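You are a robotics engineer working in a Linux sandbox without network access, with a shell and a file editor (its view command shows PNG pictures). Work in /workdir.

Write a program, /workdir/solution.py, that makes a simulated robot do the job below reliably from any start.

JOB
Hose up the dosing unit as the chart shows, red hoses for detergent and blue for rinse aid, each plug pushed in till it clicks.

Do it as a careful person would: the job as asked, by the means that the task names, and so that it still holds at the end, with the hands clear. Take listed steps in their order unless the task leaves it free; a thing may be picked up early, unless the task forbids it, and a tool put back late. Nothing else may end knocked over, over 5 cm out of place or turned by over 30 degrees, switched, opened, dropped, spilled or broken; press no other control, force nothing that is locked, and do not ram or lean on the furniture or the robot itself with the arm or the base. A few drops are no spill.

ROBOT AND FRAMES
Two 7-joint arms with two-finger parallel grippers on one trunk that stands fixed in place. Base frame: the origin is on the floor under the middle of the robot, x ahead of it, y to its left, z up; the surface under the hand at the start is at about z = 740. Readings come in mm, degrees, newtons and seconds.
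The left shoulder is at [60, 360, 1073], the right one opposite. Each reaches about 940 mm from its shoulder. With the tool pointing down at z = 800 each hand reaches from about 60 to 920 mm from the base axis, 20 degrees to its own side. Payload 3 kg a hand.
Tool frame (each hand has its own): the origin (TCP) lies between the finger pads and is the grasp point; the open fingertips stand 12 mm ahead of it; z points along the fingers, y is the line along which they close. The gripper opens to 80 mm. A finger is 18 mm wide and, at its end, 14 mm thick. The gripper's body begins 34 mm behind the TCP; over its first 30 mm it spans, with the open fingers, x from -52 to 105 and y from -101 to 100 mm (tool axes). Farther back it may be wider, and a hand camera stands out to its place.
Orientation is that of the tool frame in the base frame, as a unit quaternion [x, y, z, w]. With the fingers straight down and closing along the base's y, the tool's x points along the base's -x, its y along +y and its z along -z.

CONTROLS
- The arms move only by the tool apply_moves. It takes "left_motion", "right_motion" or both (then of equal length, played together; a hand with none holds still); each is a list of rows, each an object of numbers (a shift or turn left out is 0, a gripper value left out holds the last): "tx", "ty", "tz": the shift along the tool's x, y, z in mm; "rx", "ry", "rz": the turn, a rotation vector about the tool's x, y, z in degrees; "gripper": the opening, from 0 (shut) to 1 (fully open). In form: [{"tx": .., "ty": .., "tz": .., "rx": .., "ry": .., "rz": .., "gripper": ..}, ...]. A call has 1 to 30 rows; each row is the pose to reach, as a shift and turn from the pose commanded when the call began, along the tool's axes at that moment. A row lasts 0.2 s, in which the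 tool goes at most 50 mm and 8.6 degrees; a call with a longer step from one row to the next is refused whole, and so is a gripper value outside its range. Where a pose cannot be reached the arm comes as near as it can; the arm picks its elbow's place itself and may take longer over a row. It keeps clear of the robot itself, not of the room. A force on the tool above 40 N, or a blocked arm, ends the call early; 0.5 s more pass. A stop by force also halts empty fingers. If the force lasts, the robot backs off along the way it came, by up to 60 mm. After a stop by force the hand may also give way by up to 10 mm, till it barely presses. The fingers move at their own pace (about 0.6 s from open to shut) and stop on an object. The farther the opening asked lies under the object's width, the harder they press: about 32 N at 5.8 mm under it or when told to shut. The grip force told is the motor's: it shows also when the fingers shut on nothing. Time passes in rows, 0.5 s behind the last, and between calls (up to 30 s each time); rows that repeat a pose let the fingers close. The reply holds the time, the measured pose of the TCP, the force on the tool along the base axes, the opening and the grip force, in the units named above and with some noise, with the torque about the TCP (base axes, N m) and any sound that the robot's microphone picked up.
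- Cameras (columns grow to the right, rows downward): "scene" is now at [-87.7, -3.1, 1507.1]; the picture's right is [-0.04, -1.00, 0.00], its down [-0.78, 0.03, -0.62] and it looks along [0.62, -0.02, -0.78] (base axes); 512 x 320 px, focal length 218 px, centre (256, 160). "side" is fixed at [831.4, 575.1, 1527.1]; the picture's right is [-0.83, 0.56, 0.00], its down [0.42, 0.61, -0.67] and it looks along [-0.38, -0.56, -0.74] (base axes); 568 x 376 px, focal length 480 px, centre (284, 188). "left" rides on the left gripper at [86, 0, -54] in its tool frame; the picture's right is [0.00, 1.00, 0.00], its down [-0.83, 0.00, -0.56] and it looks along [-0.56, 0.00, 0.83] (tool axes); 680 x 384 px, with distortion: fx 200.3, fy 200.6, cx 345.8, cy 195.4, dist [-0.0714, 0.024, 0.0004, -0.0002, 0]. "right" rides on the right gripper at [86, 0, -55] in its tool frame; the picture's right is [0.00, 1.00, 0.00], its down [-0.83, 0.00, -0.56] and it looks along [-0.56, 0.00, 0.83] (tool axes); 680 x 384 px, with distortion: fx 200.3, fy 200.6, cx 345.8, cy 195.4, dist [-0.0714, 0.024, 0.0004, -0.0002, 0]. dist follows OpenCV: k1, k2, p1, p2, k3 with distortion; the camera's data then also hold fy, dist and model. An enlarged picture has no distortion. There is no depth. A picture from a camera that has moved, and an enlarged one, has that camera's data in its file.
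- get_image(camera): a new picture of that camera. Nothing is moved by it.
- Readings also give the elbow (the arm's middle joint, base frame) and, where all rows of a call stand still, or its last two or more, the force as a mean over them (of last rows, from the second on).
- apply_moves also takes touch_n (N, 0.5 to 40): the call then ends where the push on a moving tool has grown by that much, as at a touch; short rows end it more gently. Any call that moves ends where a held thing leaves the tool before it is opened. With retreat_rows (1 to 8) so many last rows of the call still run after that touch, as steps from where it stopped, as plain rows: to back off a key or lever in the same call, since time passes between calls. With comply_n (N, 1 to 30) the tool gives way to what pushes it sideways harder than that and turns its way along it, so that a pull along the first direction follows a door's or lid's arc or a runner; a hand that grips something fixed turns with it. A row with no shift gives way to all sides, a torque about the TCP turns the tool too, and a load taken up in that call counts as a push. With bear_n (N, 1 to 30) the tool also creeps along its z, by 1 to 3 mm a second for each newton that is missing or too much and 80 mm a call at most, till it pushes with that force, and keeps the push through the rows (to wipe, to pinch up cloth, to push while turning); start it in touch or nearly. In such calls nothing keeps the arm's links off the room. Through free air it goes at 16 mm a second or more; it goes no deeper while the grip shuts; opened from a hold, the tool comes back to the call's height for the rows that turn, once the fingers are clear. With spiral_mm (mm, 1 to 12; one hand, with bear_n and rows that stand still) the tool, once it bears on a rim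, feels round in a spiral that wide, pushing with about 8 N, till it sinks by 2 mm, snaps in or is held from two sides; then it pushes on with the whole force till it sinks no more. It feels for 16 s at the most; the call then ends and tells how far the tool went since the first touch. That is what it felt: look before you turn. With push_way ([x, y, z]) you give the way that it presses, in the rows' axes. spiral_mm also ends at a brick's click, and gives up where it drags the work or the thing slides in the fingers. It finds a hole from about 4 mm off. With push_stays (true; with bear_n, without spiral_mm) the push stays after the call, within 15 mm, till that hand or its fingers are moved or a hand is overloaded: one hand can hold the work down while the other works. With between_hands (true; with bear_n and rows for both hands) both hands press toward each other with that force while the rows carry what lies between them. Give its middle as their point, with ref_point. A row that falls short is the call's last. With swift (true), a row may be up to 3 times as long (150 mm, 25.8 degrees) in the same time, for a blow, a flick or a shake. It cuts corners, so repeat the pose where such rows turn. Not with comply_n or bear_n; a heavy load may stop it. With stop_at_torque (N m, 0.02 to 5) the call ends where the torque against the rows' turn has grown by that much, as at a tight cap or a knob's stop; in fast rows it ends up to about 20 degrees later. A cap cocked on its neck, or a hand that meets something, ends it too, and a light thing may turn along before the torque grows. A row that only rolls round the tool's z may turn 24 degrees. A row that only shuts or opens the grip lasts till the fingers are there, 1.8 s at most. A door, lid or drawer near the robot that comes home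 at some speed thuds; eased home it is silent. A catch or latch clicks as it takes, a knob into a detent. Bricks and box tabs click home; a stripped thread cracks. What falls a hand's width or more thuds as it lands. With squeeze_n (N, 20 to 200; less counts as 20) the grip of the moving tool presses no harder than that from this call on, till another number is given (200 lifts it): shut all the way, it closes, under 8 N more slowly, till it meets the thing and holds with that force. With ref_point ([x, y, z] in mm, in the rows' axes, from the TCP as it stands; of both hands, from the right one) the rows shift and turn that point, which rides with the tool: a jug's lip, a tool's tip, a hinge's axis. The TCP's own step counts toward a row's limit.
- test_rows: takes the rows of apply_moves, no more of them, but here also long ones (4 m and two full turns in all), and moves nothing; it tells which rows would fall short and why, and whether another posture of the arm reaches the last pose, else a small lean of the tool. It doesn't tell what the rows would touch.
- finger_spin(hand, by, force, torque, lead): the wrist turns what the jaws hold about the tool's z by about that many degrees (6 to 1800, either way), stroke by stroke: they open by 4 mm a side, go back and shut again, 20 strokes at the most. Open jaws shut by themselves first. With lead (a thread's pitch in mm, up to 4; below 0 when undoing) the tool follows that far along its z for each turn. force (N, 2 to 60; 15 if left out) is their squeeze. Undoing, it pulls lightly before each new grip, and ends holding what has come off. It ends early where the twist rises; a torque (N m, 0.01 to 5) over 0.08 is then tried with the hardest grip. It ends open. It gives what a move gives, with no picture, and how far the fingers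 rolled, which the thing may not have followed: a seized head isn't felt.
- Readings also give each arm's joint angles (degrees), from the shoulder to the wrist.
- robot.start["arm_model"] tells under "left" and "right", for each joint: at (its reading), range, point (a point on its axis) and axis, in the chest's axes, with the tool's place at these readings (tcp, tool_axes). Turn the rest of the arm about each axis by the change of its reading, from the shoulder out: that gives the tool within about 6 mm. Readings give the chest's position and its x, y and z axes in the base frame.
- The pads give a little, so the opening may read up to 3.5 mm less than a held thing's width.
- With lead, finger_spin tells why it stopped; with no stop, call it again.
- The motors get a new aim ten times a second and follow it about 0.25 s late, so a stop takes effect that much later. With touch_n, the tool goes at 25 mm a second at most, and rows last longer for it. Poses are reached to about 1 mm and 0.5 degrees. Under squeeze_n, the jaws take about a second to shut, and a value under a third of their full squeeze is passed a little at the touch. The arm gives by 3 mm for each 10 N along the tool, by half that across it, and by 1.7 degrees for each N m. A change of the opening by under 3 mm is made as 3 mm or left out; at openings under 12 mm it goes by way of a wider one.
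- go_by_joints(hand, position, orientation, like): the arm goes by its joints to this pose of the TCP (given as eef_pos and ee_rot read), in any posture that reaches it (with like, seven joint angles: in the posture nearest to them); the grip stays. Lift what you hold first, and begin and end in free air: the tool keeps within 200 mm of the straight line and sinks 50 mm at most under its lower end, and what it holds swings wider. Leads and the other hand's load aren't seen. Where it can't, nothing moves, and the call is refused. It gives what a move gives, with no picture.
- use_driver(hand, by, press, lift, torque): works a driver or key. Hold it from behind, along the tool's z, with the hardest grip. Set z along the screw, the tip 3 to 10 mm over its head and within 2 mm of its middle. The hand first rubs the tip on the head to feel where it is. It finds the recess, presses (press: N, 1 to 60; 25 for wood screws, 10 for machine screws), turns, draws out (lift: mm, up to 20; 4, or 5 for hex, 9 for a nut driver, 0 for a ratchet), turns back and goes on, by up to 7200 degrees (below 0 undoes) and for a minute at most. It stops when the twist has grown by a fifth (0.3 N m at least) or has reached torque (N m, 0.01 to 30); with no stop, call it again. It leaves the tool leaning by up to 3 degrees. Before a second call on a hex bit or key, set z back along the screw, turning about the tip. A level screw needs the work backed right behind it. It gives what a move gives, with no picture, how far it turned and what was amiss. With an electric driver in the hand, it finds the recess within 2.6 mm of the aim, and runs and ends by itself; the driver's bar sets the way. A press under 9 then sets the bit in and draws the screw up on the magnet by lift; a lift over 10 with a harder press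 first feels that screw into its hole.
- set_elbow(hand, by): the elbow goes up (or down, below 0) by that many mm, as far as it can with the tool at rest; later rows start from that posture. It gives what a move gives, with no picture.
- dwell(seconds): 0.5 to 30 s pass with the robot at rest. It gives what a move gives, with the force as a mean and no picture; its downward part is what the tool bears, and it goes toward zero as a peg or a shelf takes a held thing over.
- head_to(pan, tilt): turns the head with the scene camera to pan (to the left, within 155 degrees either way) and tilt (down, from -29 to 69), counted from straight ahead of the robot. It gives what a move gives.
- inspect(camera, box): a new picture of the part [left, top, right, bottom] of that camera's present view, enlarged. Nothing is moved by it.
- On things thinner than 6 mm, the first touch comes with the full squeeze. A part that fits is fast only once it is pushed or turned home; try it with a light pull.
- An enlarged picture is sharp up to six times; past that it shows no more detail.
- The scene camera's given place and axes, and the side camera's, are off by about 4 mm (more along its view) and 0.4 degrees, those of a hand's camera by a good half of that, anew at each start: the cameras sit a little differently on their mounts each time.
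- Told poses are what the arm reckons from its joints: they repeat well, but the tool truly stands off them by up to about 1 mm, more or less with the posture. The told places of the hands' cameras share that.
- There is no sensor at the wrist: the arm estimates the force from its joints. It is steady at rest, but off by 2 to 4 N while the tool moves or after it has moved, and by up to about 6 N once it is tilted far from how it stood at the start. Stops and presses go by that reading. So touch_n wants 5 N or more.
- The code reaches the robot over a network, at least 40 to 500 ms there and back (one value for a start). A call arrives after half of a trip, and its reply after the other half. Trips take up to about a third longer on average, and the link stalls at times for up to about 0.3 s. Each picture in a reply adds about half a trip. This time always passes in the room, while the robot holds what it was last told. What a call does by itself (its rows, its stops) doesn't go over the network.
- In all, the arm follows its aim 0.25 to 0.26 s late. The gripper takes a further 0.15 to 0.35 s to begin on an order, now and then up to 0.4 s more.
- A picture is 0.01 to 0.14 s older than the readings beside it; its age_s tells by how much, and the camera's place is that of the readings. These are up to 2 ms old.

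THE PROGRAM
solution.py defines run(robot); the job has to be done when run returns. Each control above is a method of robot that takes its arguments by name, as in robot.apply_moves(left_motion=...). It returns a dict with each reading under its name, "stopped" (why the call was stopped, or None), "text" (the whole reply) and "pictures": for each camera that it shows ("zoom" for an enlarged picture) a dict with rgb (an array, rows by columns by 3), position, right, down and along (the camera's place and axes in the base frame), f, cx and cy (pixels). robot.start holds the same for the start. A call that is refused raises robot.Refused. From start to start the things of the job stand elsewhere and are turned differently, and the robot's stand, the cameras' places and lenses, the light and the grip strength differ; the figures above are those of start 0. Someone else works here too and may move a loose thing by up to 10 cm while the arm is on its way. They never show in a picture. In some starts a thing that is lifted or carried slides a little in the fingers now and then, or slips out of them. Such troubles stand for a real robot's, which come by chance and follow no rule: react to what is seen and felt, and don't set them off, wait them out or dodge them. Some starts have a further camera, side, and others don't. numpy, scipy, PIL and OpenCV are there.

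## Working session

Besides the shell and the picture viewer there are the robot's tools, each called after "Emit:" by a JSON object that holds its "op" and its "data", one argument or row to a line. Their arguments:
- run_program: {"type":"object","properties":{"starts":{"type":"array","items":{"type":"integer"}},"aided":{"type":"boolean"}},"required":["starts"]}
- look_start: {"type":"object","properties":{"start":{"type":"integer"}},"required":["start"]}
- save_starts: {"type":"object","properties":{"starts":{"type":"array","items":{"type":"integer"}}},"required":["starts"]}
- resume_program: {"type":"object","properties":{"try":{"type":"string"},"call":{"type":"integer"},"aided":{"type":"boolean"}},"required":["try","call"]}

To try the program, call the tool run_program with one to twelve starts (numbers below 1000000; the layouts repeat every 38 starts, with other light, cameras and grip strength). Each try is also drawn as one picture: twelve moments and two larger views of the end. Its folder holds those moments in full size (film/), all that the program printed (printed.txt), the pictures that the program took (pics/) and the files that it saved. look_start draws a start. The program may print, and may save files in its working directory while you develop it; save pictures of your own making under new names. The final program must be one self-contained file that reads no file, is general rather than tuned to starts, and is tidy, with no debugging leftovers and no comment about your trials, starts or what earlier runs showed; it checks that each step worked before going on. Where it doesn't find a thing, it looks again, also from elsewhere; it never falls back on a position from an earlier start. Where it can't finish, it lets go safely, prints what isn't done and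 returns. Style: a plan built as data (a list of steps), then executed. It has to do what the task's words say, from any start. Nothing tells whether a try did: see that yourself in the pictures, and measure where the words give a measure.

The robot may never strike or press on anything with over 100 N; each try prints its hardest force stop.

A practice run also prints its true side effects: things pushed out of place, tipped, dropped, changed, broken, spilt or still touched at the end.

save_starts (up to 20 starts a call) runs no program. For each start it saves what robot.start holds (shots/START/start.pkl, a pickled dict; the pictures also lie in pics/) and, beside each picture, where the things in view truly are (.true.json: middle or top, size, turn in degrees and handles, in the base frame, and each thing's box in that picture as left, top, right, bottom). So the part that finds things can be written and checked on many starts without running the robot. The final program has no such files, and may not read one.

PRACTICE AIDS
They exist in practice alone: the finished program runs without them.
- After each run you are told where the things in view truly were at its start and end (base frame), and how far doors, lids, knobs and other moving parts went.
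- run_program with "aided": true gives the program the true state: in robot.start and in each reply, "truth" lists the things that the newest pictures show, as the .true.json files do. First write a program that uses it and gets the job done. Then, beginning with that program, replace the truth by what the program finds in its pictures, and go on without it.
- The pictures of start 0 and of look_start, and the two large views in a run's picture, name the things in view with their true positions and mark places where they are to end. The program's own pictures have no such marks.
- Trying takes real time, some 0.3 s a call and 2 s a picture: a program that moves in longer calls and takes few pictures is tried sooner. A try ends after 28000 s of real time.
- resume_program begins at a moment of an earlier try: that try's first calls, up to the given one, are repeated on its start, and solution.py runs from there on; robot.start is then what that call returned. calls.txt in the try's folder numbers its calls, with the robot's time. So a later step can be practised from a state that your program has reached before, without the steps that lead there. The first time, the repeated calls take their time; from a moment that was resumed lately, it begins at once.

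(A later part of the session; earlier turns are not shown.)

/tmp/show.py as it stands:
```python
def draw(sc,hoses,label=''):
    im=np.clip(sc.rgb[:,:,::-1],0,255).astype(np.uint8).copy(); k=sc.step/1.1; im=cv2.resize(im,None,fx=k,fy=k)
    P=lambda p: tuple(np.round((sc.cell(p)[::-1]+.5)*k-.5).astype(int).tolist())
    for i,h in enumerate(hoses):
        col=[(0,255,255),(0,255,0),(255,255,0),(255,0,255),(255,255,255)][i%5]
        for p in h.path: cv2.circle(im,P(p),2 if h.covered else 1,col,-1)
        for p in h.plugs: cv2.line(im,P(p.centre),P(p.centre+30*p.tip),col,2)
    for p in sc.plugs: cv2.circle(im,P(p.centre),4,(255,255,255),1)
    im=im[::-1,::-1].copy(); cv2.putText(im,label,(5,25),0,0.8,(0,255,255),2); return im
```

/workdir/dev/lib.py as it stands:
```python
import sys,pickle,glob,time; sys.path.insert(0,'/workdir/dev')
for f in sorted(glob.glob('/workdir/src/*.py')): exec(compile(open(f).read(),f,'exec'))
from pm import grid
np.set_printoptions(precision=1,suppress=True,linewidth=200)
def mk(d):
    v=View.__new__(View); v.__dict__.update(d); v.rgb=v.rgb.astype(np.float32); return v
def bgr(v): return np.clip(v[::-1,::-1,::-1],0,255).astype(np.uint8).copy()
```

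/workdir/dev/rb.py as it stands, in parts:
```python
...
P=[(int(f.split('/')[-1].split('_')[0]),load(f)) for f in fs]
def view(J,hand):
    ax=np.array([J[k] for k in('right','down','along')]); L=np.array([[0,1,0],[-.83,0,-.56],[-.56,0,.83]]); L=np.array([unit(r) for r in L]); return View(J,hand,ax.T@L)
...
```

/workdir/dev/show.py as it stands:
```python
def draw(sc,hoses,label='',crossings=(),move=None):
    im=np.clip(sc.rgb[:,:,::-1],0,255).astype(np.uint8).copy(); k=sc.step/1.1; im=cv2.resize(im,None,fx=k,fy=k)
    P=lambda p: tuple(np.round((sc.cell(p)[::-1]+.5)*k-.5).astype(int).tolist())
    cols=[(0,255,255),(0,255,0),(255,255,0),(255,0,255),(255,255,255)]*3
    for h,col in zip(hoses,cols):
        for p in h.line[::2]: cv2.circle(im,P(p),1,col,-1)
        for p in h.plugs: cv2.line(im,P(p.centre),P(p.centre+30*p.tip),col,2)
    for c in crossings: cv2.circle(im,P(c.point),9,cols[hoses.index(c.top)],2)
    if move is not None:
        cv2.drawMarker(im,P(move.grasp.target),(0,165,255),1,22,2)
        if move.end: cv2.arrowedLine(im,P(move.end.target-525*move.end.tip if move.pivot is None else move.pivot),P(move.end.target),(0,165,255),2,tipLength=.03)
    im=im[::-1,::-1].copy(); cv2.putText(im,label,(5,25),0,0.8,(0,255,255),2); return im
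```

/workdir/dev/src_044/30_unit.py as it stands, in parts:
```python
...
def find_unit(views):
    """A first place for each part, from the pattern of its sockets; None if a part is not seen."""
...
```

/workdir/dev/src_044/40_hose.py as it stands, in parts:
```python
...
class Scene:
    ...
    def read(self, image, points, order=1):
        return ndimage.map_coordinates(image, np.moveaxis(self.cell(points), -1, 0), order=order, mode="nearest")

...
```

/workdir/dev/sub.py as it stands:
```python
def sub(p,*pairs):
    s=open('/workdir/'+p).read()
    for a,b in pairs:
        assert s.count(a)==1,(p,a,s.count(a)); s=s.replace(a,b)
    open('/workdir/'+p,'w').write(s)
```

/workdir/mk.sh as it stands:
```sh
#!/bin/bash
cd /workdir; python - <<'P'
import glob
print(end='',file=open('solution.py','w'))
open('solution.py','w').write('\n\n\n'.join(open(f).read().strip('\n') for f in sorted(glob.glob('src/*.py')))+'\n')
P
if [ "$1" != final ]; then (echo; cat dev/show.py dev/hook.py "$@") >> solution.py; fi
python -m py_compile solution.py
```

Emit:
{"op": "run_program", "data": {
  "starts": [1026,1027,1028,1029,1030,1031,1032,1033,1034,1035,1036,1037]
}}

```text
start 1026: the program ran to its end; ended at 2851 s after 1636 calls; force stops 0; side effects: none; picture: runs/044_start1026/film.png
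truly, at the start (base frame, mm): red hose middle [409.0, 113.0, 744.0]; red hose plug middle [397.0, 377.0, 748.0], turned -74.0 degrees; red hose plug middle [423.0, -151.0, 748.0], turned -95.0 degrees; blue hose middle [440.0, -25.0, 744.0]; blue hose plug middle [451.0, 239.0, 748.0], turned 14.0 degrees; blue hose plug middle [419.0, -287.0, 748.0], turned 49.0 degrees; red hose middle [525.0, -100.0, 746.0]; red hose plug middle [538.0, 162.0, 749.0], turned 83.0 degrees; red hose plug middle [516.0, -361.0, 748.0], turned -9.0 degrees; blue hose middle [519.0, 47.0, 746.0]; blue hose plug middle [554.0, 307.0, 748.0], turned 157.0 degrees; blue hose plug middle [481.0, -212.0, 748.0], turned 30.0 degrees; blanking plug middle [658.0, -235.0, 798.0], turned 90.0 degrees; stacking post middle [478.0, 480.0, 785.0], turned 90.0 degrees; hose chart middle [846.0, 19.0, 903.0], turned -105.0 degrees; stacking post middle [478.0, 538.0, 785.0], turned 90.0 degrees
truly, at the end (base frame, mm): red hose middle [671.0, 143.0, 983.0]; red hose plug middle [650.0, 245.0, 875.0], turned 144.0 degrees; red hose plug middle [648.0, 110.0, 838.0], turned -11.0 degrees; blue hose middle [695.0, -157.0, 940.0]; blue hose plug middle [648.0, -70.0, 838.0], turned -175.0 degrees; blue hose plug middle [658.0, -187.0, 798.0], turned 25.0 degrees; red hose middle [663.0, -129.0, 927.0]; red hose plug middle [648.0, 54.0, 838.0], turned -175.0 degrees; red hose plug middle [658.0, -283.0, 798.0], turned 35.0 degrees; blue hose middle [660.0, 140.0, 964.0]; blue hose plug middle [650.0, 325.0, 875.0], turned 141.0 degrees; blue hose plug middle [648.0, -14.0, 838.0], turned -10.0 degrees; blanking plug middle [658.0, -235.0, 798.0], turned 90.0 degrees; hose chart middle [846.0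, 19.0, 903.0], turned -105.0 degrees; stacking post middle [478.0, 480.0, 785.0], turned 90.0 degrees
All four hoses have clicked in and are seen in their sockets.

start 1027: the program ran to its end; ended at 895 s after 509 calls; force stops 0; side effects: none; picture: runs/044_start1027/film.png
truly, at the start (base frame, mm): red hose middle [335.0, 150.0, 747.0]; red hose plug middle [286.0, 376.0, 748.0], turned -65.0 degrees; red hose plug middle [293.0, -31.0, 754.0], turned 32.0 degrees; blue hose middle [305.0, -11.0, 745.0]; blue hose plug middle [343.0, 247.0, 748.0], turned 74.0 degrees; blue hose plug middle [316.0, -273.0, 748.0], turned 41.0 degrees; red hose middle [438.0, -160.0, 745.0]; red hose plug middle [446.0, 97.0, 749.0], turned 76.0 degrees; red hose plug middle [458.0, -421.0, 748.0], turned 85.0 degrees; blue hose middle [454.0, -65.0, 752.0]; blue hose plug middle [412.0, 193.0, 748.0], turned -59.0 degrees; blue hose plug middle [529.0, -311.0, 796.0], turned -66.0 degrees; hose chart middle [755.0, 5.0, 903.0], turned -86.0 degrees; blanking plug middle [558.0, -285.0, 798.0], turned 90.0 degrees
truly, at the end (base frame, mm): red hose middle [624.0, 107.0, 944.0]; red hose plug middle [550.0, 195.0, 875.0], turned 55.0 degrees; red hose plug middle [548.0, 60.0, 838.0], turned -10.0 degrees; blue hose middle [597.0, -207.0, 939.0]; blue hose plug middle [548.0, -120.0, 838.0], turned -175.0 degrees; blue hose plug middle [558.0, -237.0, 798.0], turned 25.0 degrees; red hose middle [575.0, -173.0, 925.0]; red hose plug middle [548.0, 4.0, 838.0], turned -175.0 degrees; red hose plug middle [558.0, -333.0, 798.0], turned 36.0 degrees; blue hose middle [577.0, 88.0, 960.0]; blue hose plug middle [550.0, 275.0, 875.0], turned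 142.0 degrees; blue hose plug middle [548.0, -64.0, 838.0], turned -100.0 degrees; blanking plug middle [558.0, -285.0, 798.0], turned 90.0 degrees; hose chart middle [755.0, 5.0, 903.0], turned -86.0 degrees; stacking post middle [378.0, 430.0, 785.0], turned 90.0 degrees
Trying anew: stopped (left hand): the held thing left the tool.
Trying anew: the hose no longer lies where it was seen.
Trying anew: a plug has shifted in the fingers.
All four hoses have clicked in and are seen in their sockets.

start 1028: the program ran to its end; ended at 626 s after 352 calls; force stops 0; side effects: none; picture: runs/044_start1028/film.png
truly, at the start (base frame, mm): red hose middle [366.0, 19.0, 746.0]; red hose plug middle [406.0, 280.0, 748.0], turned 45.0 degrees; red hose plug middle [329.0, -242.0, 748.0], turned 9.0 degrees; blue hose middle [361.0, -93.0, 745.0]; blue hose plug middle [390.0, 157.0, 751.0], turned -22.0 degrees; blue hose plug middle [336.0, -345.0, 748.0], turned 136.0 degrees; red hose middle [475.0, -117.0, 744.0]; red hose plug middle [497.0, 146.0, 748.0], turned -64.0 degrees; red hose plug middle [452.0, -380.0, 748.0], turned -128.0 degrees; blue hose middle [457.0, -40.0, 744.0]; blue hose plug middle [467.0, 223.0, 748.0], turned -64.0 degrees; blue hose plug middle [448.0, -304.0, 748.0], turned -43.0 degrees; blanking plug middle [608.0, -285.0, 798.0], turned 90.0 degrees; stacking post middle [428.0, 430.0, 785.0], turned 90.0 degrees; stacking post middle [428.0, 488.0, 785.0], turned 90.0 degrees; orange marker peg middle [370.0, 459.0, 767.0], turned 90.0 degrees
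truly, at the end (base frame, mm): red hose middle [613.0, 93.0, 985.0]; red hose plug middle [600.0, 195.0, 875.0], turned 145.0 degrees; red hose plug middle [598.0, 60.0, 838.0], turned -10.0 degrees; blue hose middle [658.0, -203.0, 932.0]; blue hose plug middle [598.0, -120.0, 838.0], turned -175.0 degrees; blue hose plug middle [608.0, -237.0, 798.0], turned 26.0 degrees; red hose middle [632.0, -172.0, 919.0]; red hose plug middle [598.0, 4.0, 838.0], turned 95.0 degrees; red hose plug middle [608.0, -333.0, 798.0], turned 35.0 degrees; blue hose middle [593.0, 90.0, 965.0]; blue hose plug middle [600.0, 275.0, 875.0], turned 141.0 degrees; blue hose plug middle [598.0, -64.0, 838.0], turned -10.0 degrees; blanking plug middle [609.0, -285.0, 798.0], turned 90.0 degrees; hose chart middle [835.0, 39.0, 903.0], turned -90.0 degrees; stacking post middle [428.0, 430.0, 785.0], turned 90.0 degrees
All four hoses have clicked in and are seen in their sockets.

start 1029: the program ran to its end; ended at 619 s after 345 calls; force stops 0; side effects: none; picture: runs/044_start1029/film.png
truly, at the start (base frame, mm): red hose middle [296.0, 122.0, 744.0]; red hose plug middle [313.0, 385.0, 748.0], turned -65.0 degrees; red hose plug middle [280.0, -141.0, 748.0], turned -83.0 degrees; blue hose middle [368.0, -53.0, 744.0]; blue hose plug middle [346.0, 209.0, 748.0], turned -57.0 degrees; blue hose plug middle [391.0, -316.0, 748.0], turned -74.0 degrees; red hose middle [432.0, -29.0, 744.0]; red hose plug middle [433.0, 235.0, 748.0], turned -62.0 degrees; red hose plug middle [431.0, -292.0, 748.0], turned -79.0 degrees; blue hose middle [479.0, -44.0, 744.0]; blue hose plug middle [469.0, 219.0, 748.0], turned -60.0 degrees; blue hose plug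 middle [488.0, -307.0, 748.0], turned -77.0 degrees; blanking plug middle [558.0, -235.0, 798.0], turned 90.0 degrees; hose chart middle [775.0, 84.0, 903.0], turned -79.0 degrees; stacking post middle [378.0, 480.0, 785.0], turned 90.0 degrees
truly, at the end (base frame, mm): red hose middle [563.0, 143.0, 985.0]; red hose plug middle [550.0, 245.0, 875.0], turned 145.0 degrees; red hose plug middle [548.0, 110.0, 838.0], turned -11.0 degrees; blue hose middle [621.0, -148.0, 921.0]; blue hose plug middle [548.0, -70.0, 838.0], turned -175.0 degrees; blue hose plug middle [558.0, -187.0, 798.0], turned 25.0 degrees; red hose middle [592.0, -124.0, 915.0]; red hose plug middle [548.0, 54.0, 838.0], turned 95.0 degrees; red hose plug middle [558.0, -283.0, 798.0], turned 35.0 degrees; blue hose middle [545.0, 144.0, 962.0]; blue hose plug middle [550.0, 325.0, 875.0], turned 52.0 degrees; blue hose plug middle [548.0, -14.0, 838.0], turned -10.0 degrees; blanking plug middle [558.0, -235.0, 798.0], turned 90.0 degrees; hose chart middle [775.0, 84.0, 903.0], turned -79.0 degrees; stacking post middle [378.0, 480.0, 785.0], turned 90.0 degrees
All four hoses have clicked in and are seen in their sockets.

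start 1030: the program ran to its end; ended at 602 s after 364 calls; force stops 0; side effects: none; picture: runs/044_start1030/film.png
truly, at the start (base frame, mm): red hose middle [491.0, -19.0, 745.0]; red hose plug middle [538.0, 240.0, 748.0], turned 19.0 degrees; red hose plug middle [425.0, -273.0, 749.0], turned 71.0 degrees; blue hose middle [438.0, -98.0, 744.0]; blue hose plug middle [423.0, 162.0, 748.0], turned 6.0 degrees; blue hose plug middle [464.0, -357.0, 748.0], turned 103.0 degrees; red hose middle [563.0, -189.0, 744.0]; red hose plug middle [582.0, 74.0, 748.0], turned -66.0 degrees; red hose plug middle [544.0, -452.0, 748.0], turned -83.0 degrees; blue hose middle [502.0, -85.0, 746.0]; blue hose plug middle [487.0, 178.0, 748.0], turned 81.0 degrees; blue hose plug middle [508.0, -349.0, 748.0], turned 15.0 degrees; blanking plug middle [658.0, -335.0, 798.0], turned 90.0 degrees; stacking post middle [478.0, 380.0, 785.0], turned 90.0 degrees; hose chart middle [860.0, -17.0, 903.0], turned -107.0 degrees; stacking post middle [478.0, 438.0, 785.0], turned 90.0 degrees
truly, at the end (base frame, mm): red hose middle [711.0, 46.0, 960.0]; red hose plug middle [650.0, 145.0, 875.0], turned 145.0 degrees; red hose plug middle [648.0, 10.0, 838.0], turned -10.0 degrees; blue hose middle [669.0, 40.0, 962.0]; blue hose plug middle [650.0, 225.0, 875.0], turned 142.0 degrees; blue hose plug middle [648.0, -114.0, 838.0], turned -9.0 degrees; red hose middle [680.0, -224.0, 923.0]; red hose plug middle [648.0, -46.0, 838.0], turned -175.0 degrees; red hose plug middle [658.0, -383.0, 798.0], turned 35.0 degrees; blue hose middle [704.0, -254.0, 935.0]; blue hose plug middle [648.0, -170.0, 838.0], turned -175.0 degrees; blue hose plug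 middle [658.0, -287.0, 798.0], turned 25.0 degrees; blanking plug middle [658.0, -335.0, 798.0], turned 90.0 degrees; hose chart middle [860.0, -17.0, 903.0], turned -107.0 degrees; stacking post middle [478.0, 380.0, 785.0], turned 90.0 degrees
All four hoses have clicked in and are seen in their sockets.

start 1031: the program ran to its end; ended at 584 s after 374 calls; force stops 0; side effects: none; picture: runs/044_start1031/film.png
truly, at the start (base frame, mm): red hose middle [306.0, -48.0, 746.0]; red hose plug middle [297.0, 191.0, 748.0], turned -157.0 degrees; red hose plug middle [398.0, -289.0, 748.0], turned 25.0 degrees; blue hose middle [328.0, 9.0, 744.0]; blue hose plug middle [326.0, 271.0, 748.0], turned 5.0 degrees; blue hose plug middle [336.0, -255.0, 748.0], turned 65.0 degrees; red hose middle [492.0, -108.0, 744.0]; red hose plug middle [491.0, 156.0, 748.0], turned -34.0 degrees; red hose plug middle [489.0, -371.0, 748.0], turned -56.0 degrees; blue hose middle [467.0, -3.0, 744.0]; blue hose plug middle [482.0, 260.0, 748.0], turned -82.0 degrees; blue hose plug middle [462.0, -267.0, 748.0], turned -86.0 degrees; blanking plug middle [558.0, -235.0, 798.0], turned 90.0 degrees; stacking post middle [378.0, 480.0, 785.0], turned 90.0 degrees; hose chart middle [775.0, -14.0, 903.0], turned -102.0 degrees; stacking post middle [378.0, 538.0, 785.0], turned 90.0 degrees
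truly, at the end (base frame, mm): red hose middle [569.0, 143.0, 984.0]; red hose plug middle [550.0, 245.0, 875.0], turned 144.0 degrees; red hose plug middle [548.0, 110.0, 838.0], turned -10.0 degrees; blue hose middle [621.0, -148.0, 921.0]; blue hose plug middle [548.0, -70.0, 838.0], turned -175.0 degrees; blue hose plug middle [558.0, -187.0, 798.0], turned 25.0 degrees; red hose middle [593.0, -124.0, 915.0]; red hose plug middle [548.0, 54.0, 838.0], turned 95.0 degrees; red hose plug middle [558.0, -283.0, 798.0], turned 35.0 degrees; blue hose middle [547.0, 144.0, 962.0]; blue hose plug middle [550.0, 325.0, 875.0], turned 52.0 degrees; blue hose plug middle [549.0, -14.0, 838.0], turned -10.0 degrees; blanking plug middle [558.0, -235.0, 798.0], turned 90.0 degrees; stacking post middle [378.0, 480.0, 785.0], turned 90.0 degrees; hose chart middle [775.0, -14.0, 903.0], turned -102.0 degrees
All four hoses have clicked in and are seen in their sockets.

start 1032: the program ran to its end; ended at 519 s after 330 calls; force stops 0; side effects: none; picture: runs/044_start1032/film.png
truly, at the start (base frame, mm): red hose middle [342.0, 44.0, 744.0]; red hose plug middle [328.0, 308.0, 748.0], turned -31.0 degrees; red hose plug middle [361.0, -218.0, 748.0], turned -48.0 degrees; blue hose middle [381.0, -88.0, 744.0]; blue hose plug middle [393.0, 176.0, 748.0], turned -91.0 degrees; blue hose plug middle [356.0, -350.0, 748.0], turned -103.0 degrees; red hose middle [444.0, -132.0, 746.0]; red hose plug middle [515.0, 121.0, 748.0], turned 36.0 degrees; red hose plug middle [415.0, -392.0, 748.0], turned 18.0 degrees; blue hose middle [482.0, -63.0, 744.0]; blue hose plug middle [507.0, 199.0, 748.0], turned -83.0 degrees; blue hose plug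 middle [475.0, -326.0, 748.0], turned -75.0 degrees; blanking plug middle [608.0, -285.0, 798.0], turned 90.0 degrees; hose chart middle [812.0, 81.0, 903.0], turned -95.0 degrees; stacking post middle [428.0, 430.0, 785.0], turned 90.0 degrees; stacking post middle [428.0, 488.0, 785.0], turned 90.0 degrees
truly, at the end (base frame, mm): red hose middle [627.0, 93.0, 981.0]; red hose plug middle [600.0, 195.0, 875.0], turned 145.0 degrees; red hose plug middle [598.0, 60.0, 838.0], turned -10.0 degrees; blue hose middle [665.0, -202.0, 926.0]; blue hose plug middle [598.0, -120.0, 838.0], turned -175.0 degrees; blue hose plug middle [608.0, -237.0, 798.0], turned 25.0 degrees; red hose middle [638.0, -176.0, 920.0]; red hose plug middle [598.0, 4.0, 838.0], turned -175.0 degrees; red hose plug middle [608.0, -333.0, 798.0], turned 36.0 degrees; blue hose middle [614.0, 89.0, 963.0]; blue hose plug middle [600.0, 275.0, 875.0], turned 142.0 degrees; blue hose plug middle [599.0, -64.0, 838.0], turned -9.0 degrees; blanking plug middle [608.0, -285.0, 798.0], turned 90.0 degrees; hose chart middle [812.0, 81.0, 903.0], turned -95.0 degrees; stacking post middle [428.0, 430.0, 785.0], turned 90.0 degrees
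All four hoses have clicked in and are seen in their sockets.

start 1033: the program ran to its end; ended at 763 s after 440 calls; force stops 0; side effects: none; picture: runs/044_start1033/film.png
truly, at the start (base frame, mm): red hose middle [305.0, 51.0, 744.0]; red hose plug middle [304.0, 314.0, 748.0], turned -62.0 degrees; red hose plug middle [306.0, -213.0, 748.0], turned -79.0 degrees; blue hose middle [353.0, -58.0, 744.0]; blue hose plug middle [331.0, 204.0, 748.0], turned -57.0 degrees; blue hose plug middle [375.0, -321.0, 748.0], turned -74.0 degrees; red hose middle [477.0, -148.0, 744.0]; red hose plug middle [453.0, 115.0, 748.0], turned -56.0 degrees; red hose plug middle [500.0, -410.0, 748.0], turned -74.0 degrees; blue hose middle [434.0, 25.0, 744.0]; blue hose plug middle [473.0, 285.0, 748.0], turned -92.0 degrees; blue hose plug middle [394.0, -236.0, 748.0], turned -100.0 degrees; blanking plug middle [558.0, -285.0, 798.0], turned 90.0 degrees; hose chart middle [774.0, 76.0, 903.0], turned -86.0 degrees; stacking post middle [378.0, 430.0, 785.0], turned 90.0 degrees; stacking post middle [378.0, 488.0, 785.0], turned 90.0 degrees
truly, at the end (base frame, mm): red hose middle [613.0, 88.0, 955.0]; red hose plug middle [550.0, 195.0, 875.0], turned 145.0 degrees; red hose plug middle [548.0, 60.0, 838.0], turned -10.0 degrees; blue hose middle [606.0, -204.0, 934.0]; blue hose plug middle [548.0, -120.0, 838.0], turned -175.0 degrees; blue hose plug middle [558.0, -237.0, 798.0], turned 25.0 degrees; red hose middle [581.0, -172.0, 920.0]; red hose plug middle [548.0, 4.0, 838.0], turned 95.0 degrees; red hose plug middle [559.0, -333.0, 798.0], turned 35.0 degrees; blue hose middle [569.0, 95.0, 957.0]; blue hose plug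 middle [550.0, 275.0, 875.0], turned 51.0 degrees; blue hose plug middle [548.0, -64.0, 838.0], turned -10.0 degrees; blanking plug middle [558.0, -285.0, 798.0], turned 90.0 degrees; hose chart middle [774.0, 76.0, 903.0], turned -86.0 degrees; stacking post middle [378.0, 430.0, 785.0], turned 90.0 degrees
Trying anew: stopped in row 5 (right hand): the held thing left the tool.
All four hoses have clicked in and are seen in their sockets.

start 1034: the program ran to its end; ended at 516 s after 334 calls; force stops 0; side effects: none; picture: runs/044_start1034/film.png
truly, at the start (base frame, mm): red hose middle [400.0, -30.0, 744.0]; red hose plug middle [407.0, 234.0, 748.0], turned -63.0 degrees; red hose plug middle [393.0, -293.0, 748.0], turned -81.0 degrees; blue hose middle [457.0, -178.0, 744.0]; blue hose plug middle [443.0, 85.0, 748.0], turned -59.0 degrees; blue hose plug middle [472.0, -441.0, 748.0], turned -76.0 degrees; red hose middle [586.0, -186.0, 744.0]; red hose plug middle [568.0, 77.0, 748.0], turned -80.0 degrees; red hose plug middle [613.0, -450.0, 748.0], turned -75.0 degrees; blue hose middle [559.0, -98.0, 744.0]; blue hose plug middle [557.0, 166.0, 748.0], turned -59.0 degrees; blue hose plug middle [561.0, -362.0, 748.0], turned -71.0 degrees; blanking plug middle [658.0, -285.0, 798.0], turned 90.0 degrees; hose chart middle [833.0, -110.0, 903.0], turned -82.0 degrees; stacking post middle [478.0, 430.0, 785.0], turned 90.0 degrees; stacking post middle [478.0, 488.0, 785.0], turned 90.0 degrees
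truly, at the end (base frame, mm): red hose middle [677.0, 93.0, 981.0]; red hose plug middle [650.0, 195.0, 875.0], turned 144.0 degrees; red hose plug middle [648.0, 60.0, 838.0], turned -10.0 degrees; blue hose middle [716.0, -202.0, 926.0]; blue hose plug middle [648.0, -120.0, 838.0], turned -176.0 degrees; blue hose plug middle [658.0, -237.0, 798.0], turned 25.0 degrees; red hose middle [689.0, -176.0, 920.0]; red hose plug middle [648.0, 4.0, 838.0], turned -176.0 degrees; red hose plug middle [658.0, -333.0, 798.0], turned 35.0 degrees; blue hose middle [665.0, 89.0, 962.0]; blue hose plug middle [650.0, 275.0, 875.0], turned 141.0 degrees; blue hose plug middle [648.0, -64.0, 838.0], turned -10.0 degrees; blanking plug middle [658.0, -285.0, 798.0], turned 90.0 degrees; hose chart middle [833.0, -110.0, 903.0], turned -82.0 degrees; stacking post middle [478.0, 430.0, 785.0], turned 90.0 degrees
All four hoses have clicked in and are seen in their sockets.

start 1035: the program ran to its end; ended at 514 s after 329 calls; force stops 0; side effects: none; picture: runs/044_start1035/film.png
truly, at the start (base frame, mm): red hose middle [279.0, 40.0, 744.0]; red hose plug middle [283.0, 304.0, 748.0], turned -63.0 degrees; red hose plug middle [276.0, -223.0, 748.0], turned -80.0 degrees; blue hose middle [349.0, -46.0, 744.0]; blue hose plug middle [338.0, 218.0, 748.0], turned -87.0 degrees; blue hose plug middle [374.0, -310.0, 748.0], turned -79.0 degrees; red hose middle [471.0, -83.0, 744.0]; red hose plug middle [458.0, 180.0, 748.0], turned -59.0 degrees; red hose plug middle [484.0, -346.0, 748.0], turned -76.0 degrees; blue hose middle [403.0, 137.0, 744.0]; blue hose plug middle [420.0, 399.0, 748.0], turned -1.0 degrees; blue hose plug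 middle [386.0, -126.0, 748.0], turned 16.0 degrees; blanking plug middle [558.0, -235.0, 798.0], turned 90.0 degrees; hose chart middle [718.0, 13.0, 903.0], turned -100.0 degrees; stacking post middle [378.0, 480.0, 785.0], turned 90.0 degrees
truly, at the end (base frame, mm): red hose middle [585.0, 143.0, 977.0]; red hose plug middle [550.0, 245.0, 875.0], turned 144.0 degrees; red hose plug middle [548.0, 110.0, 838.0], turned -10.0 degrees; blue hose middle [610.0, -152.0, 931.0]; blue hose plug middle [548.0, -70.0, 838.0], turned -175.0 degrees; blue hose plug middle [558.0, -187.0, 798.0], turned 25.0 degrees; red hose middle [584.0, -124.0, 922.0]; red hose plug middle [548.0, 54.0, 838.0], turned -175.0 degrees; red hose plug middle [558.0, -283.0, 798.0], turned 35.0 degrees; blue hose middle [570.0, 141.0, 961.0]; blue hose plug middle [550.0, 325.0, 875.0], turned 142.0 degrees; blue hose plug middle [548.0, -14.0, 838.0], turned -10.0 degrees; blanking plug middle [558.0, -235.0, 798.0], turned 90.0 degrees; hose chart middle [718.0, 13.0, 903.0], turned -100.0 degrees; stacking post middle [378.0, 480.0, 785.0], turned 90.0 degrees
All four hoses have clicked in and are seen in their sockets.

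start 1036: the program ran to its end; ended at 871 s after 430 calls; force stops 1, the hardest at 40 N; side effects: none; picture: runs/044_start1036/film.png
truly, at the start (base frame, mm): red hose middle [312.0, 108.0, 744.0]; red hose plug middle [343.0, 370.0, 748.0], turned -82.0 degrees; red hose plug middle [291.0, -155.0, 748.0], turned -89.0 degrees; blue hose middle [332.0, 34.0, 744.0]; blue hose plug middle [350.0, 297.0, 748.0], turned -79.0 degrees; blue hose plug middle [304.0, -228.0, 748.0], turned -93.0 degrees; red hose middle [458.0, 32.0, 746.0]; red hose plug middle [477.0, 294.0, 748.0], turned -96.0 degrees; red hose plug middle [449.0, -231.0, 748.0], turned -96.0 degrees; blue hose middle [443.0, 105.0, 744.0]; blue hose plug middle [413.0, 356.0, 748.0], turned -100.0 degrees; blue hose plug middle [491.0, -146.0, 748.0], turned 115.0 degrees; blanking plug middle [558.0, -235.0, 798.0], turned 90.0 degrees; hose chart middle [784.0, -38.0, 903.0], turned -92.0 degrees; stacking post middle [378.0, 480.0, 785.0], turned 90.0 degrees; cross divider middle [585.0, 567.0, 771.0], turned -90.0 degrees
truly, at the end (base frame, mm): red hose middle [585.0, 142.0, 978.0]; red hose plug middle [550.0, 245.0, 875.0], turned 144.0 degrees; red hose plug middle [548.0, 110.0, 838.0], turned -10.0 degrees; blue hose middle [628.0, -139.0, 915.0]; blue hose plug middle [548.0, -70.0, 838.0], turned -175.0 degrees; blue hose plug middle [558.0, -187.0, 798.0], turned 25.0 degrees; red hose middle [593.0, -123.0, 917.0]; red hose plug middle [548.0, 54.0, 838.0], turned -175.0 degrees; red hose plug middle [558.0, -283.0, 798.0], turned 35.0 degrees; blue hose middle [567.0, 140.0, 963.0]; blue hose plug middle [550.0, 325.0, 875.0], turned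 142.0 degrees; blue hose plug middle [547.0, -14.0, 838.0], turned -10.0 degrees; blanking plug middle [559.0, -235.0, 798.0], turned 90.0 degrees; stacking post middle [378.0, 480.0, 785.0], turned 90.0 degrees; hose chart middle [784.0, -38.0, 903.0], turned -92.0 degrees
Trying anew: a plug has shifted in the fingers.
All four hoses have clicked in and are seen in their sockets.

start 1037: the program ran to its end; ended at 612 s after 385 calls; force stops 0; side effects: none; picture: runs/044_start1037/film.png
truly, at the start (base frame, mm): red hose middle [343.0, 63.0, 744.0]; red hose plug middle [341.0, 326.0, 748.0], turned -89.0 degrees; red hose plug middle [364.0, -200.0, 748.0], turned -79.0 degrees; blue hose middle [317.0, -96.0, 745.0]; blue hose plug middle [318.0, 168.0, 751.0], turned -175.0 degrees; blue hose plug middle [302.0, -360.0, 748.0], turned -40.0 degrees; red hose middle [435.0, -72.0, 744.0]; red hose plug middle [452.0, 190.0, 748.0], turned -39.0 degrees; red hose plug middle [422.0, -334.0, 748.0], turned -84.0 degrees; blue hose middle [483.0, 61.0, 744.0]; blue hose plug middle [476.0, 325.0, 748.0], turned -82.0 degrees; blue hose plug middle [488.0, -204.0, 748.0], turned -84.0 degrees; blanking plug middle [558.0, -285.0, 798.0], turned 90.0 degrees; hose chart middle [726.0, -124.0, 903.0], turned -104.0 degrees; stacking post middle [378.0, 430.0, 785.0], turned 90.0 degrees
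truly, at the end (base frame, mm): red hose middle [591.0, 103.0, 979.0]; red hose plug middle [550.0, 195.0, 875.0], turned 145.0 degrees; red hose plug middle [548.0, 60.0, 838.0], turned -10.0 degrees; blue hose middle [619.0, -208.0, 921.0]; blue hose plug middle [548.0, -120.0, 838.0], turned -175.0 degrees; blue hose plug middle [558.0, -237.0, 798.0], turned 25.0 degrees; red hose middle [594.0, -182.0, 914.0]; red hose plug middle [548.0, 4.0, 838.0], turned -175.0 degrees; red hose plug middle [558.0, -333.0, 798.0], turned 36.0 degrees; blue hose middle [555.0, 82.0, 916.0]; blue hose plug middle [550.0, 275.0, 875.0], turned 142.0 degrees; blue hose plug middle [547.0, -64.0, 838.0], turned -11.0 degrees; blanking plug middle [558.0, -285.0, 798.0], turned 90.0 degrees; hose chart middle [726.0, -124.0, 903.0], turned -104.0 degrees; stacking post middle [378.0, 430.0, 785.0], turned 90.0 degrees
All four hoses have clicked in and are seen in their sockets.
```

```bash
cd /workdir && cat dev/rb.py dev/v6.py; python dev/rb.py 044_start1026 2>&1 | tail -3; ls runs/044_start1026/*.pkl | wc -l
```

```text
# rebuild surveys of a final-build run from its pics: python dev/rb.py RUN
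exec(open('dev/lib.py').read()); exec(open('dev/show.py').read()); import json
d='runs/'+sys.argv[1]
def load(f):
    J=json.load(open(f[:-3]+'json')); J['rgb']=cv2.imread(f)[:,:,::-1]; return J
fs=sorted(glob.glob(d+'/pics/*_zoom.png'),key=lambda f:int(f.split('/')[-1].split('_')[0]))
calls={int(l.split()[0]):l.split() for l in open(d+'/calls.txt')}
P=[(int(f.split('/')[-1].split('_')[0]),load(f)) for f in fs]
def view(J,hand):
    ax=np.array([J[k] for k in('right','down','along')]); L=np.array([[0,1,0],[-.83,0,-.56],[-.56,0,.83]]); L=np.array([unit(r) for r in L]); return View(J,hand,ax.T@L)
guess=find_unit([view(P[0][1],'left'),view(P[1][1],'right')])
u,mounts=calibrate([view(J,h) for (_,J),h in zip(P[2:14],['left','left','right','right']*3)],guess)
k=0; ims=[]
for (n,a),(m,b) in zip(P[14:],P[15:]):
    if m==n+1 and abs(a['f']-P[0][1]['f'])<.2 and abs(b['f']-P[1][1]['f'])<.2:
        k+=1; vs=[view(a,'left').correct(mounts['left']),view(b,'right').correct(mounts['right'])]
        u.plugged={s for p in PARTS for s in PARTS[p]['sockets'] if not u.looks_empty(s,vs)}
        pickle.dump(([dict(v.__dict__,rgb=np.clip(v.rgb,0,255).astype(np.uint8)) for v in vs],u.poses,u.plugged),open(d+'/s%02d.pkl'%k,'wb'))
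        print(k,n,calls.get(n,"??")[1],len(u.plugged),end=' | ')
exec(open('dev/lib.py').read()); exec(open('dev/show.py').read())
st=pickle.load(open('shots/0/start.pkl','rb')); import types; SH=Rig(types.SimpleNamespace(start=st)); ims=[]
for f in sys.argv[1:]:
    vs,po,pl=pickle.load(open('runs/%s.pkl'%f,'rb'))
    vs=[mk(v) for v in vs]; u=Unit(po); u.plugged=pl; SH.wall=u.at(0,WALL,0)[1]; sc=Scene(vs,u,u.at(-345,-600,0),u.at(20,450,0),1.5); H=sc.find_hoses(); t=time.time(); C=[]; info=[]
    for a,b in itertools.combinations(H,2):
        for p,n in meetings(a,b):
            g=Scene(vs,u,p-45,p+45,0.6); da,db=g.dimming(a,p),g.dimming(b,p); C.append(Crossing(*((a,b) if da<db else (b,a)),p,a.colour!=b.colour and n<35 and min(da,db)<.45)); info.append('%.2f/%.2f'%(da,db))
    W=[s['colour'] for s in PLAN if any(n not in pl for _,n,_ in s['ends']) and pl.issuperset(s['waits_for'])]
    T=Table(sc,H,C,SH,W,[]); M=sorted(T.moves(),key=lambda m:m.cost)
    print(f,len(H),W,[int(T.is_ready(h)) for h in H],info,'now %.1f'%T.disorder(H,C),['%.1f%s'%(m.cost,'R' if m.end is None else 'H' if m.pivot is None else 'S') for m in M[:5]],"%.1fs"%(time.time()-t),M and (M[0].hand,getattr(M[0].grasp,'style','')))
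    ims.append(cv2.resize(draw(sc,H,f,C,M[0] if M else None),None,fx=.66,fy=.66,interpolation=cv2.INTER_AREA))
cv2.imwrite('view/a.png',grid(ims,3))
    if (pixel := spot_socket(view, part, name, unit_guess.socket(name))) is not None]
                                               ^^^^^^^^^^^^^^^^^
AttributeError: 'NoneType' object has no attribute 'socket'
0ls: cannot access 'runs/044_start1026/*.pkl': No such file or directory
```

```bash
cd /workdir && ls runs/044_start1026/pics | grep png | sort -n | tr '\n' ' ' | cut -c1-600; ./mk.sh
```

```text
000_left.png 000_right.png 000_scene.png 000_side.png 002_zoom.png 003_zoom.png 006_zoom.png 007_zoom.png 009_zoom.png 010_zoom.png 013_zoom.png 014_zoom.png 015_zoom.png 016_zoom.png 019_zoom.png 020_zoom.png 021_zoom.png 022_zoom.png 024_zoom.png 025_zoom.png 026_zoom.png 028_zoom.png 031_zoom.png 032_zoom.png 040_zoom.png 050_zoom.png 060_zoom.png 061_zoom.png 069_zoom.png 084_zoom.png 091_zoom.png 108_zoom.png 110_zoom.png 117_zoom.png 127_zoom.png 136_zoom.png 137_zoom.png 143_zoom.png 154_zoom.png 161_zoom.png 177_zoom.png 178_zoom.png 186_zoom.png 197_zoom.png 198_zoom.png 205_zoom.png 
```

Emit:
{"op": "run_program", "data": {
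  "starts": [1026]
}}

```text
start 1026: the program ran to its end; ended at 936 s after 530 calls; force stops 0; side effects: none; picture: runs/045_start1026/film.png
truly, at the start (base frame, mm): red hose middle [409.0, 113.0, 744.0]; red hose plug middle [397.0, 377.0, 748.0], turned -74.0 degrees; red hose plug middle [423.0, -151.0, 748.0], turned -95.0 degrees; blue hose middle [440.0, -25.0, 744.0]; blue hose plug middle [451.0, 239.0, 748.0], turned 14.0 degrees; blue hose plug middle [419.0, -287.0, 748.0], turned 49.0 degrees; red hose middle [525.0, -100.0, 746.0]; red hose plug middle [538.0, 162.0, 749.0], turned 83.0 degrees; red hose plug middle [516.0, -361.0, 748.0], turned -9.0 degrees; blue hose middle [519.0, 47.0, 746.0]; blue hose plug middle [554.0, 307.0, 748.0], turned 157.0 degrees; blue hose plug middle [481.0, -212.0, 748.0], turned 30.0 degrees; blanking plug middle [658.0, -235.0, 798.0], turned 90.0 degrees; stacking post middle [478.0, 480.0, 785.0], turned 90.0 degrees; hose chart middle [846.0, 19.0, 903.0], turned -105.0 degrees; stacking post middle [478.0, 538.0, 785.0], turned 90.0 degrees
truly, at the end (base frame, mm): red hose middle [661.0, 143.0, 985.0]; red hose plug middle [650.0, 245.0, 875.0], turned 144.0 degrees; red hose plug middle [648.0, 110.0, 838.0], turned -11.0 degrees; blue hose middle [713.0, -151.0, 929.0]; blue hose plug middle [648.0, -70.0, 838.0], turned -175.0 degrees; blue hose plug middle [658.0, -187.0, 798.0], turned 26.0 degrees; red hose middle [687.0, -124.0, 921.0]; red hose plug middle [648.0, 54.0, 838.0], turned -175.0 degrees; red hose plug middle [658.0, -283.0, 798.0], turned 35.0 degrees; blue hose middle [652.0, 141.0, 965.0]; blue hose plug middle [650.0, 325.0, 875.0], turned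 141.0 degrees; blue hose plug middle [648.0, -14.0, 838.0], turned -10.0 degrees; blanking plug middle [658.0, -235.0, 798.0], turned 90.0 degrees; hose chart middle [846.0, 19.0, 903.0], turned -105.0 degrees; stacking post middle [478.0, 480.0, 785.0], turned 90.0 degrees
Trying anew: the hose no longer lies where it was seen.
All four hoses have clicked in and are seen in their sockets.
10RSSSRSSS!HS32
```

```bash
cd /workdir && ./mk.sh final; ls runs/045_start1026/*top.jpg | wc -l
```

```text
15
```

```bash
cd /workdir && python - <<'E'
exec(open('dev/sub.py').read())
sub('dev/rb.py',("guess=find_unit([view(P[0][1],'left'),view(P[1][1],'right')])\n","while (guess:=find_unit([view(P[0][1],'left'),view(P[1][1],'right')])) is None: P=P[2:]; print('missed')\n"))
E
python dev/rb.py 044_start1026 2>&1 | tail -4; echo; python - <<'E'
import cv2,numpy as np
a=[cv2.resize(cv2.imread('/workdir/runs/044_start1026/pics/%03d_zoom.png'%i),(560,316),interpolation=cv2.INTER_AREA) for i in (2,3,9,10)]
cv2.imwrite('/workdir/view/b.png',np.vstack([np.hstack(a[:2]),np.hstack(a[2:])]))
E
for d in runs/04[2-4]_*; do echo -n "$(ls $d/pics | grep zoom.png | sort -n | head -5 | cut -c1-3 | tr '\n' ',') "; done
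```

```text
missed
missed
1 31 42.7 0 | 2 177 303.1 4 | 3 197 336.2 4 | 4 227 385.0 4 | 5 256 433.7 4 | 6 286 488.2 4 | 7 306 521.2 4 | 8 335 573.1 4 | 9 367 628.3 4 | 10 395 676.3 4 | 11 426 732.0 4 | 12 454 781.5 4 | 13 485 835.1 4 | 14 518 888.4 4 | 15 548 938.7 4 | 16 576 987.9 4 | 17 606 1044.3 4 | 18 639 1102.1 4 | 19 674 1161.5 4 | 20 704 1212.9 4 | 21 732 1265.5 4 | 22 763 1321.7 4 | 23 793 1372.9 4 | 24 822 1422.8 4 | 25 852 1473.3 4 | 26 882 1521.8 4 | 27 909 1572.8 4 | 28 938 1622.8 4 | 29 968 1673.8 4 | 30 996 1725.0 4 | 31 1027 1780.4 4 | 32 1064 1844.3 4 | 33 1092 1893.1 4 | 34 1122 1950.6 4 | 35 1151 2000.1 4 | 36 1187 2065.8 4 | 37 1217 2116.5 4 | 38 1254 2179.1 4 | 39 1283 2229.5 4 | 40 1311 2276.7 4 | 41 1340 2329.0 4 | 42 1368 2378.2 4 | 43 1396 2427.8 4 | 44 1428 2480.9 4 | 45 1457 2532.5 4 | 46 1484 2577.4 4 | 47 1512 2625.9 4 | 48 1539 2675.9 4 | 49 1566 2720.8 4 | 50 1595 2777.6 4 | 51 1653 ? 6 | 52 1711 ? 8 | 
002,003,006,007,008, 002,003,006,007,008, 002,003,006,007,008, 002,003,006,007,008, 002,003,006,007,008, 002,003,006,007,008, 002,003,006,007,008, 002,003,006,007,008, 002,003,006,007,008, 002,003,006,007,008, 002,003,006,007,008, 002,003,006,007,008, 002,003,006,007,009, 002,003,006,007,008, 002,003,006,007,008, 002,003,006,007,008, 002,003,005,006,009, 002,003,005,007,008, 002,003,005,007,008, 002,003,006,007,008, 002,003,005,006,009, 002,003,006,007,008, 002,003,006,007,008, 002,003,006,007,008, 
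```

View /workdir/view/b.png

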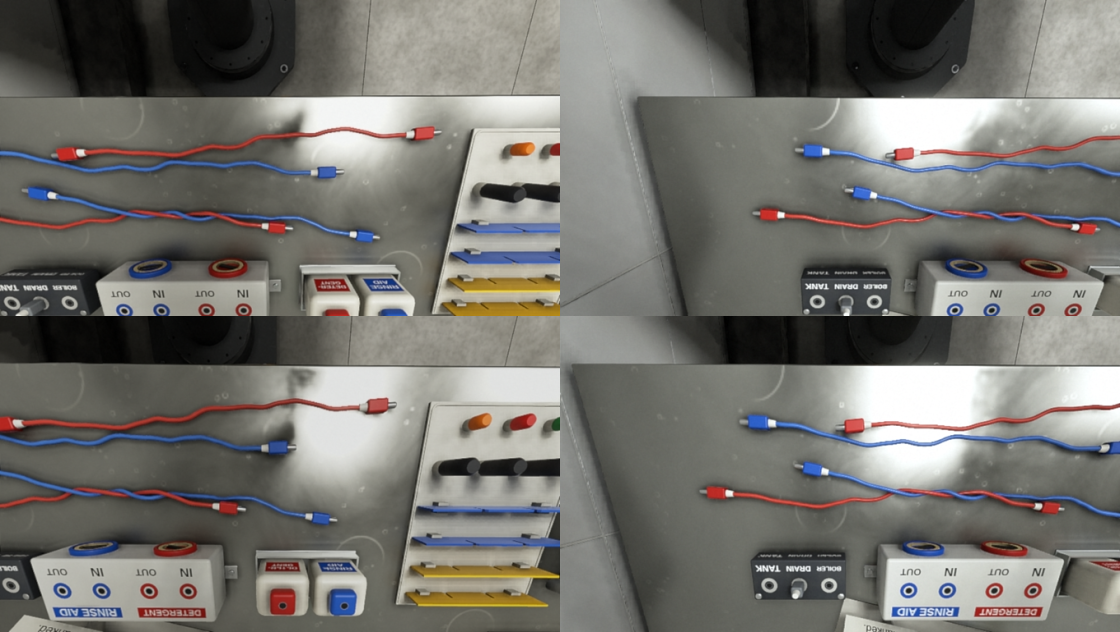

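```bash
cd /workdir && python dev/v6.py $(for i in 02 03 04 05 06 07 08 09 10 11 12 13 14 15 16 17 18 19; do echo 044_start1026/s$i; done) | cut -c14-170
```

```text
/s02 2 ['blue', 'red'] [0, 0] ['0.03/2.23', '2.09/0.02', '0.06/2.16', '2.06/0.02'] now 8.7 ['9.2R', '9.3R', '9.3R', '9.3R', '9.3R'] 1.6s ('left', (15, 0))
/s03 2 ['blue', 'red'] [0, 0] ['2.18/0.01', '0.03/2.11', '2.12/0.14', '0.02/2.33'] now 9.8 ['7.5S', '8.9S', '10.4R', '10.4R', '10.4R'] 1.6s ('right', (0, 12,
/s04 2 ['blue', 'red'] [0, 0] ['100.79/0.04', '0.08/2.24', '2.17/0.02', '0.05/2.28'] now 10.4 ['7.9S', '11.0R', '11.0R', '11.0R', '11.0R'] 1.6s ('right', (0,
/s05 2 ['blue', 'red'] [0, 0] ['0.03/2.32', '2.11/0.29', '0.00/8.02', '0.13/6.78'] now 8.1 ['7.3S', '8.5R', '8.5R', '8.6R', '8.6R'] 1.7s ('right', (0, 0, 1, 
/s06 2 ['blue', 'red'] [0, 0] ['0.03/2.14', '2.23/0.07', '0.04/2.27'] now 7.5 ['8.1S', '8.1R', '8.1R', '8.1R', '8.1R'] 1.4s ('right', (0, 0, 1, 0, 0, 0))
/s07 2 ['blue', 'red'] [0, 0] ['0.02/2.16', '2.18/0.05', '0.04/2.20'] now 7.2 ['5.9S', '7.7R', '7.7R', '7.7S', '7.8R'] 1.3s ('left', (0, 0, 1, 0, 0, 0))
/s08 2 ['blue', 'red'] [0, 0] ['0.06/2.05', '2.23/0.11', '0.01/2.10'] now 6.2 ['6.7S', '6.7S'] 1.6s ('right', (0, 0, 1, 0, 0, 0))
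/s09 2 ['blue', 'red'] [0, 0] ['0.03/2.14', '2.22/0.06', '0.06/2.13'] now 5.8 ['3.9S', '6.3S', '6.6S'] 2.2s ('left', (20, -12, 1, 0, 0, 0))
/s10 2 ['blue', 'red'] [0, 0] ['98.65/0.05', '0.07/2.04'] now 4.8 ['3.6S', '5.3S', '6.4S'] 2.4s ('left', (0, 0, 1, 0, 0, 0))
/s11 2 ['blue', 'red'] [0, 0] ['0.06/2.03', '3.53/0.06'] now 3.5 ['4.1S', '4.2S', '4.4S'] 2.4s ('right', (0, 0, 1, 0, 0, 0))
/s12 2 ['blue', 'red'] [0, 0] ['0.06/1.98', '98.42/0.11'] now 4.1 ['3.7S', '4.6S', '5.6S'] 2.4s ('left', (0, 0, 1, 0, 0, 0))
/s13 2 ['blue', 'red'] [0, 0] ['0.02/2.04', '2.19/0.02'] now 3.6 ['4.1S', '4.3S', '5.7S'] 2.4s ('right', (0, 0, 1, 0, 0, 0))
/s14 2 ['blue', 'red'] [0, 0] ['0.07/101.18', '2.13/0.06'] now 4.6 ['3.4S', '5.3S', '5.5S', '6.1S'] 2.4s ('right', (0, 0, 1, 0, 0, 0))
/s15 2 ['blue', 'red'] [0, 0] ['0.13/2.33', '1.98/0.05'] now 3.4 ['4.1S', '4.1S', '4.1S', '5.0S'] 1.5s ('left', (20, 0, 1, 0, 0, 0))
/s16 2 ['blue', 'red'] [0, 0] ['0.06/2.12', '3.16/0.03'] now 3.6 ['4.1S', '4.3S', '5.0S'] 1.5s ('right', (0, 0, 1, 0, 0, 0))
/s17 2 ['blue', 'red'] [0, 0] ['2.18/0.06', '0.12/3.50', '0.06/4.56'] now 3.9 ['3.4S', '4.6S', '4.9S', '5.3S'] 1.4s ('right', (0, 0, 1, 0, 0, 0))
/s18 2 ['blue', 'red'] [0, 0] ['0.06/98.10', '2.18/0.08'] now 4.7 ['3.5S', '5.4S', '5.9S'] 1.5s ('right', (0, 0, 1, 0, 0, 0))
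/s19 2 ['blue', 'red'] [0, 0] ['0.06/2.31', '2.10/0.07'] now 3.4 ['4.1S', '4.1S', '4.7S'] 1.6s ('left', (0, 0, 1, 0, 0, 0))
```

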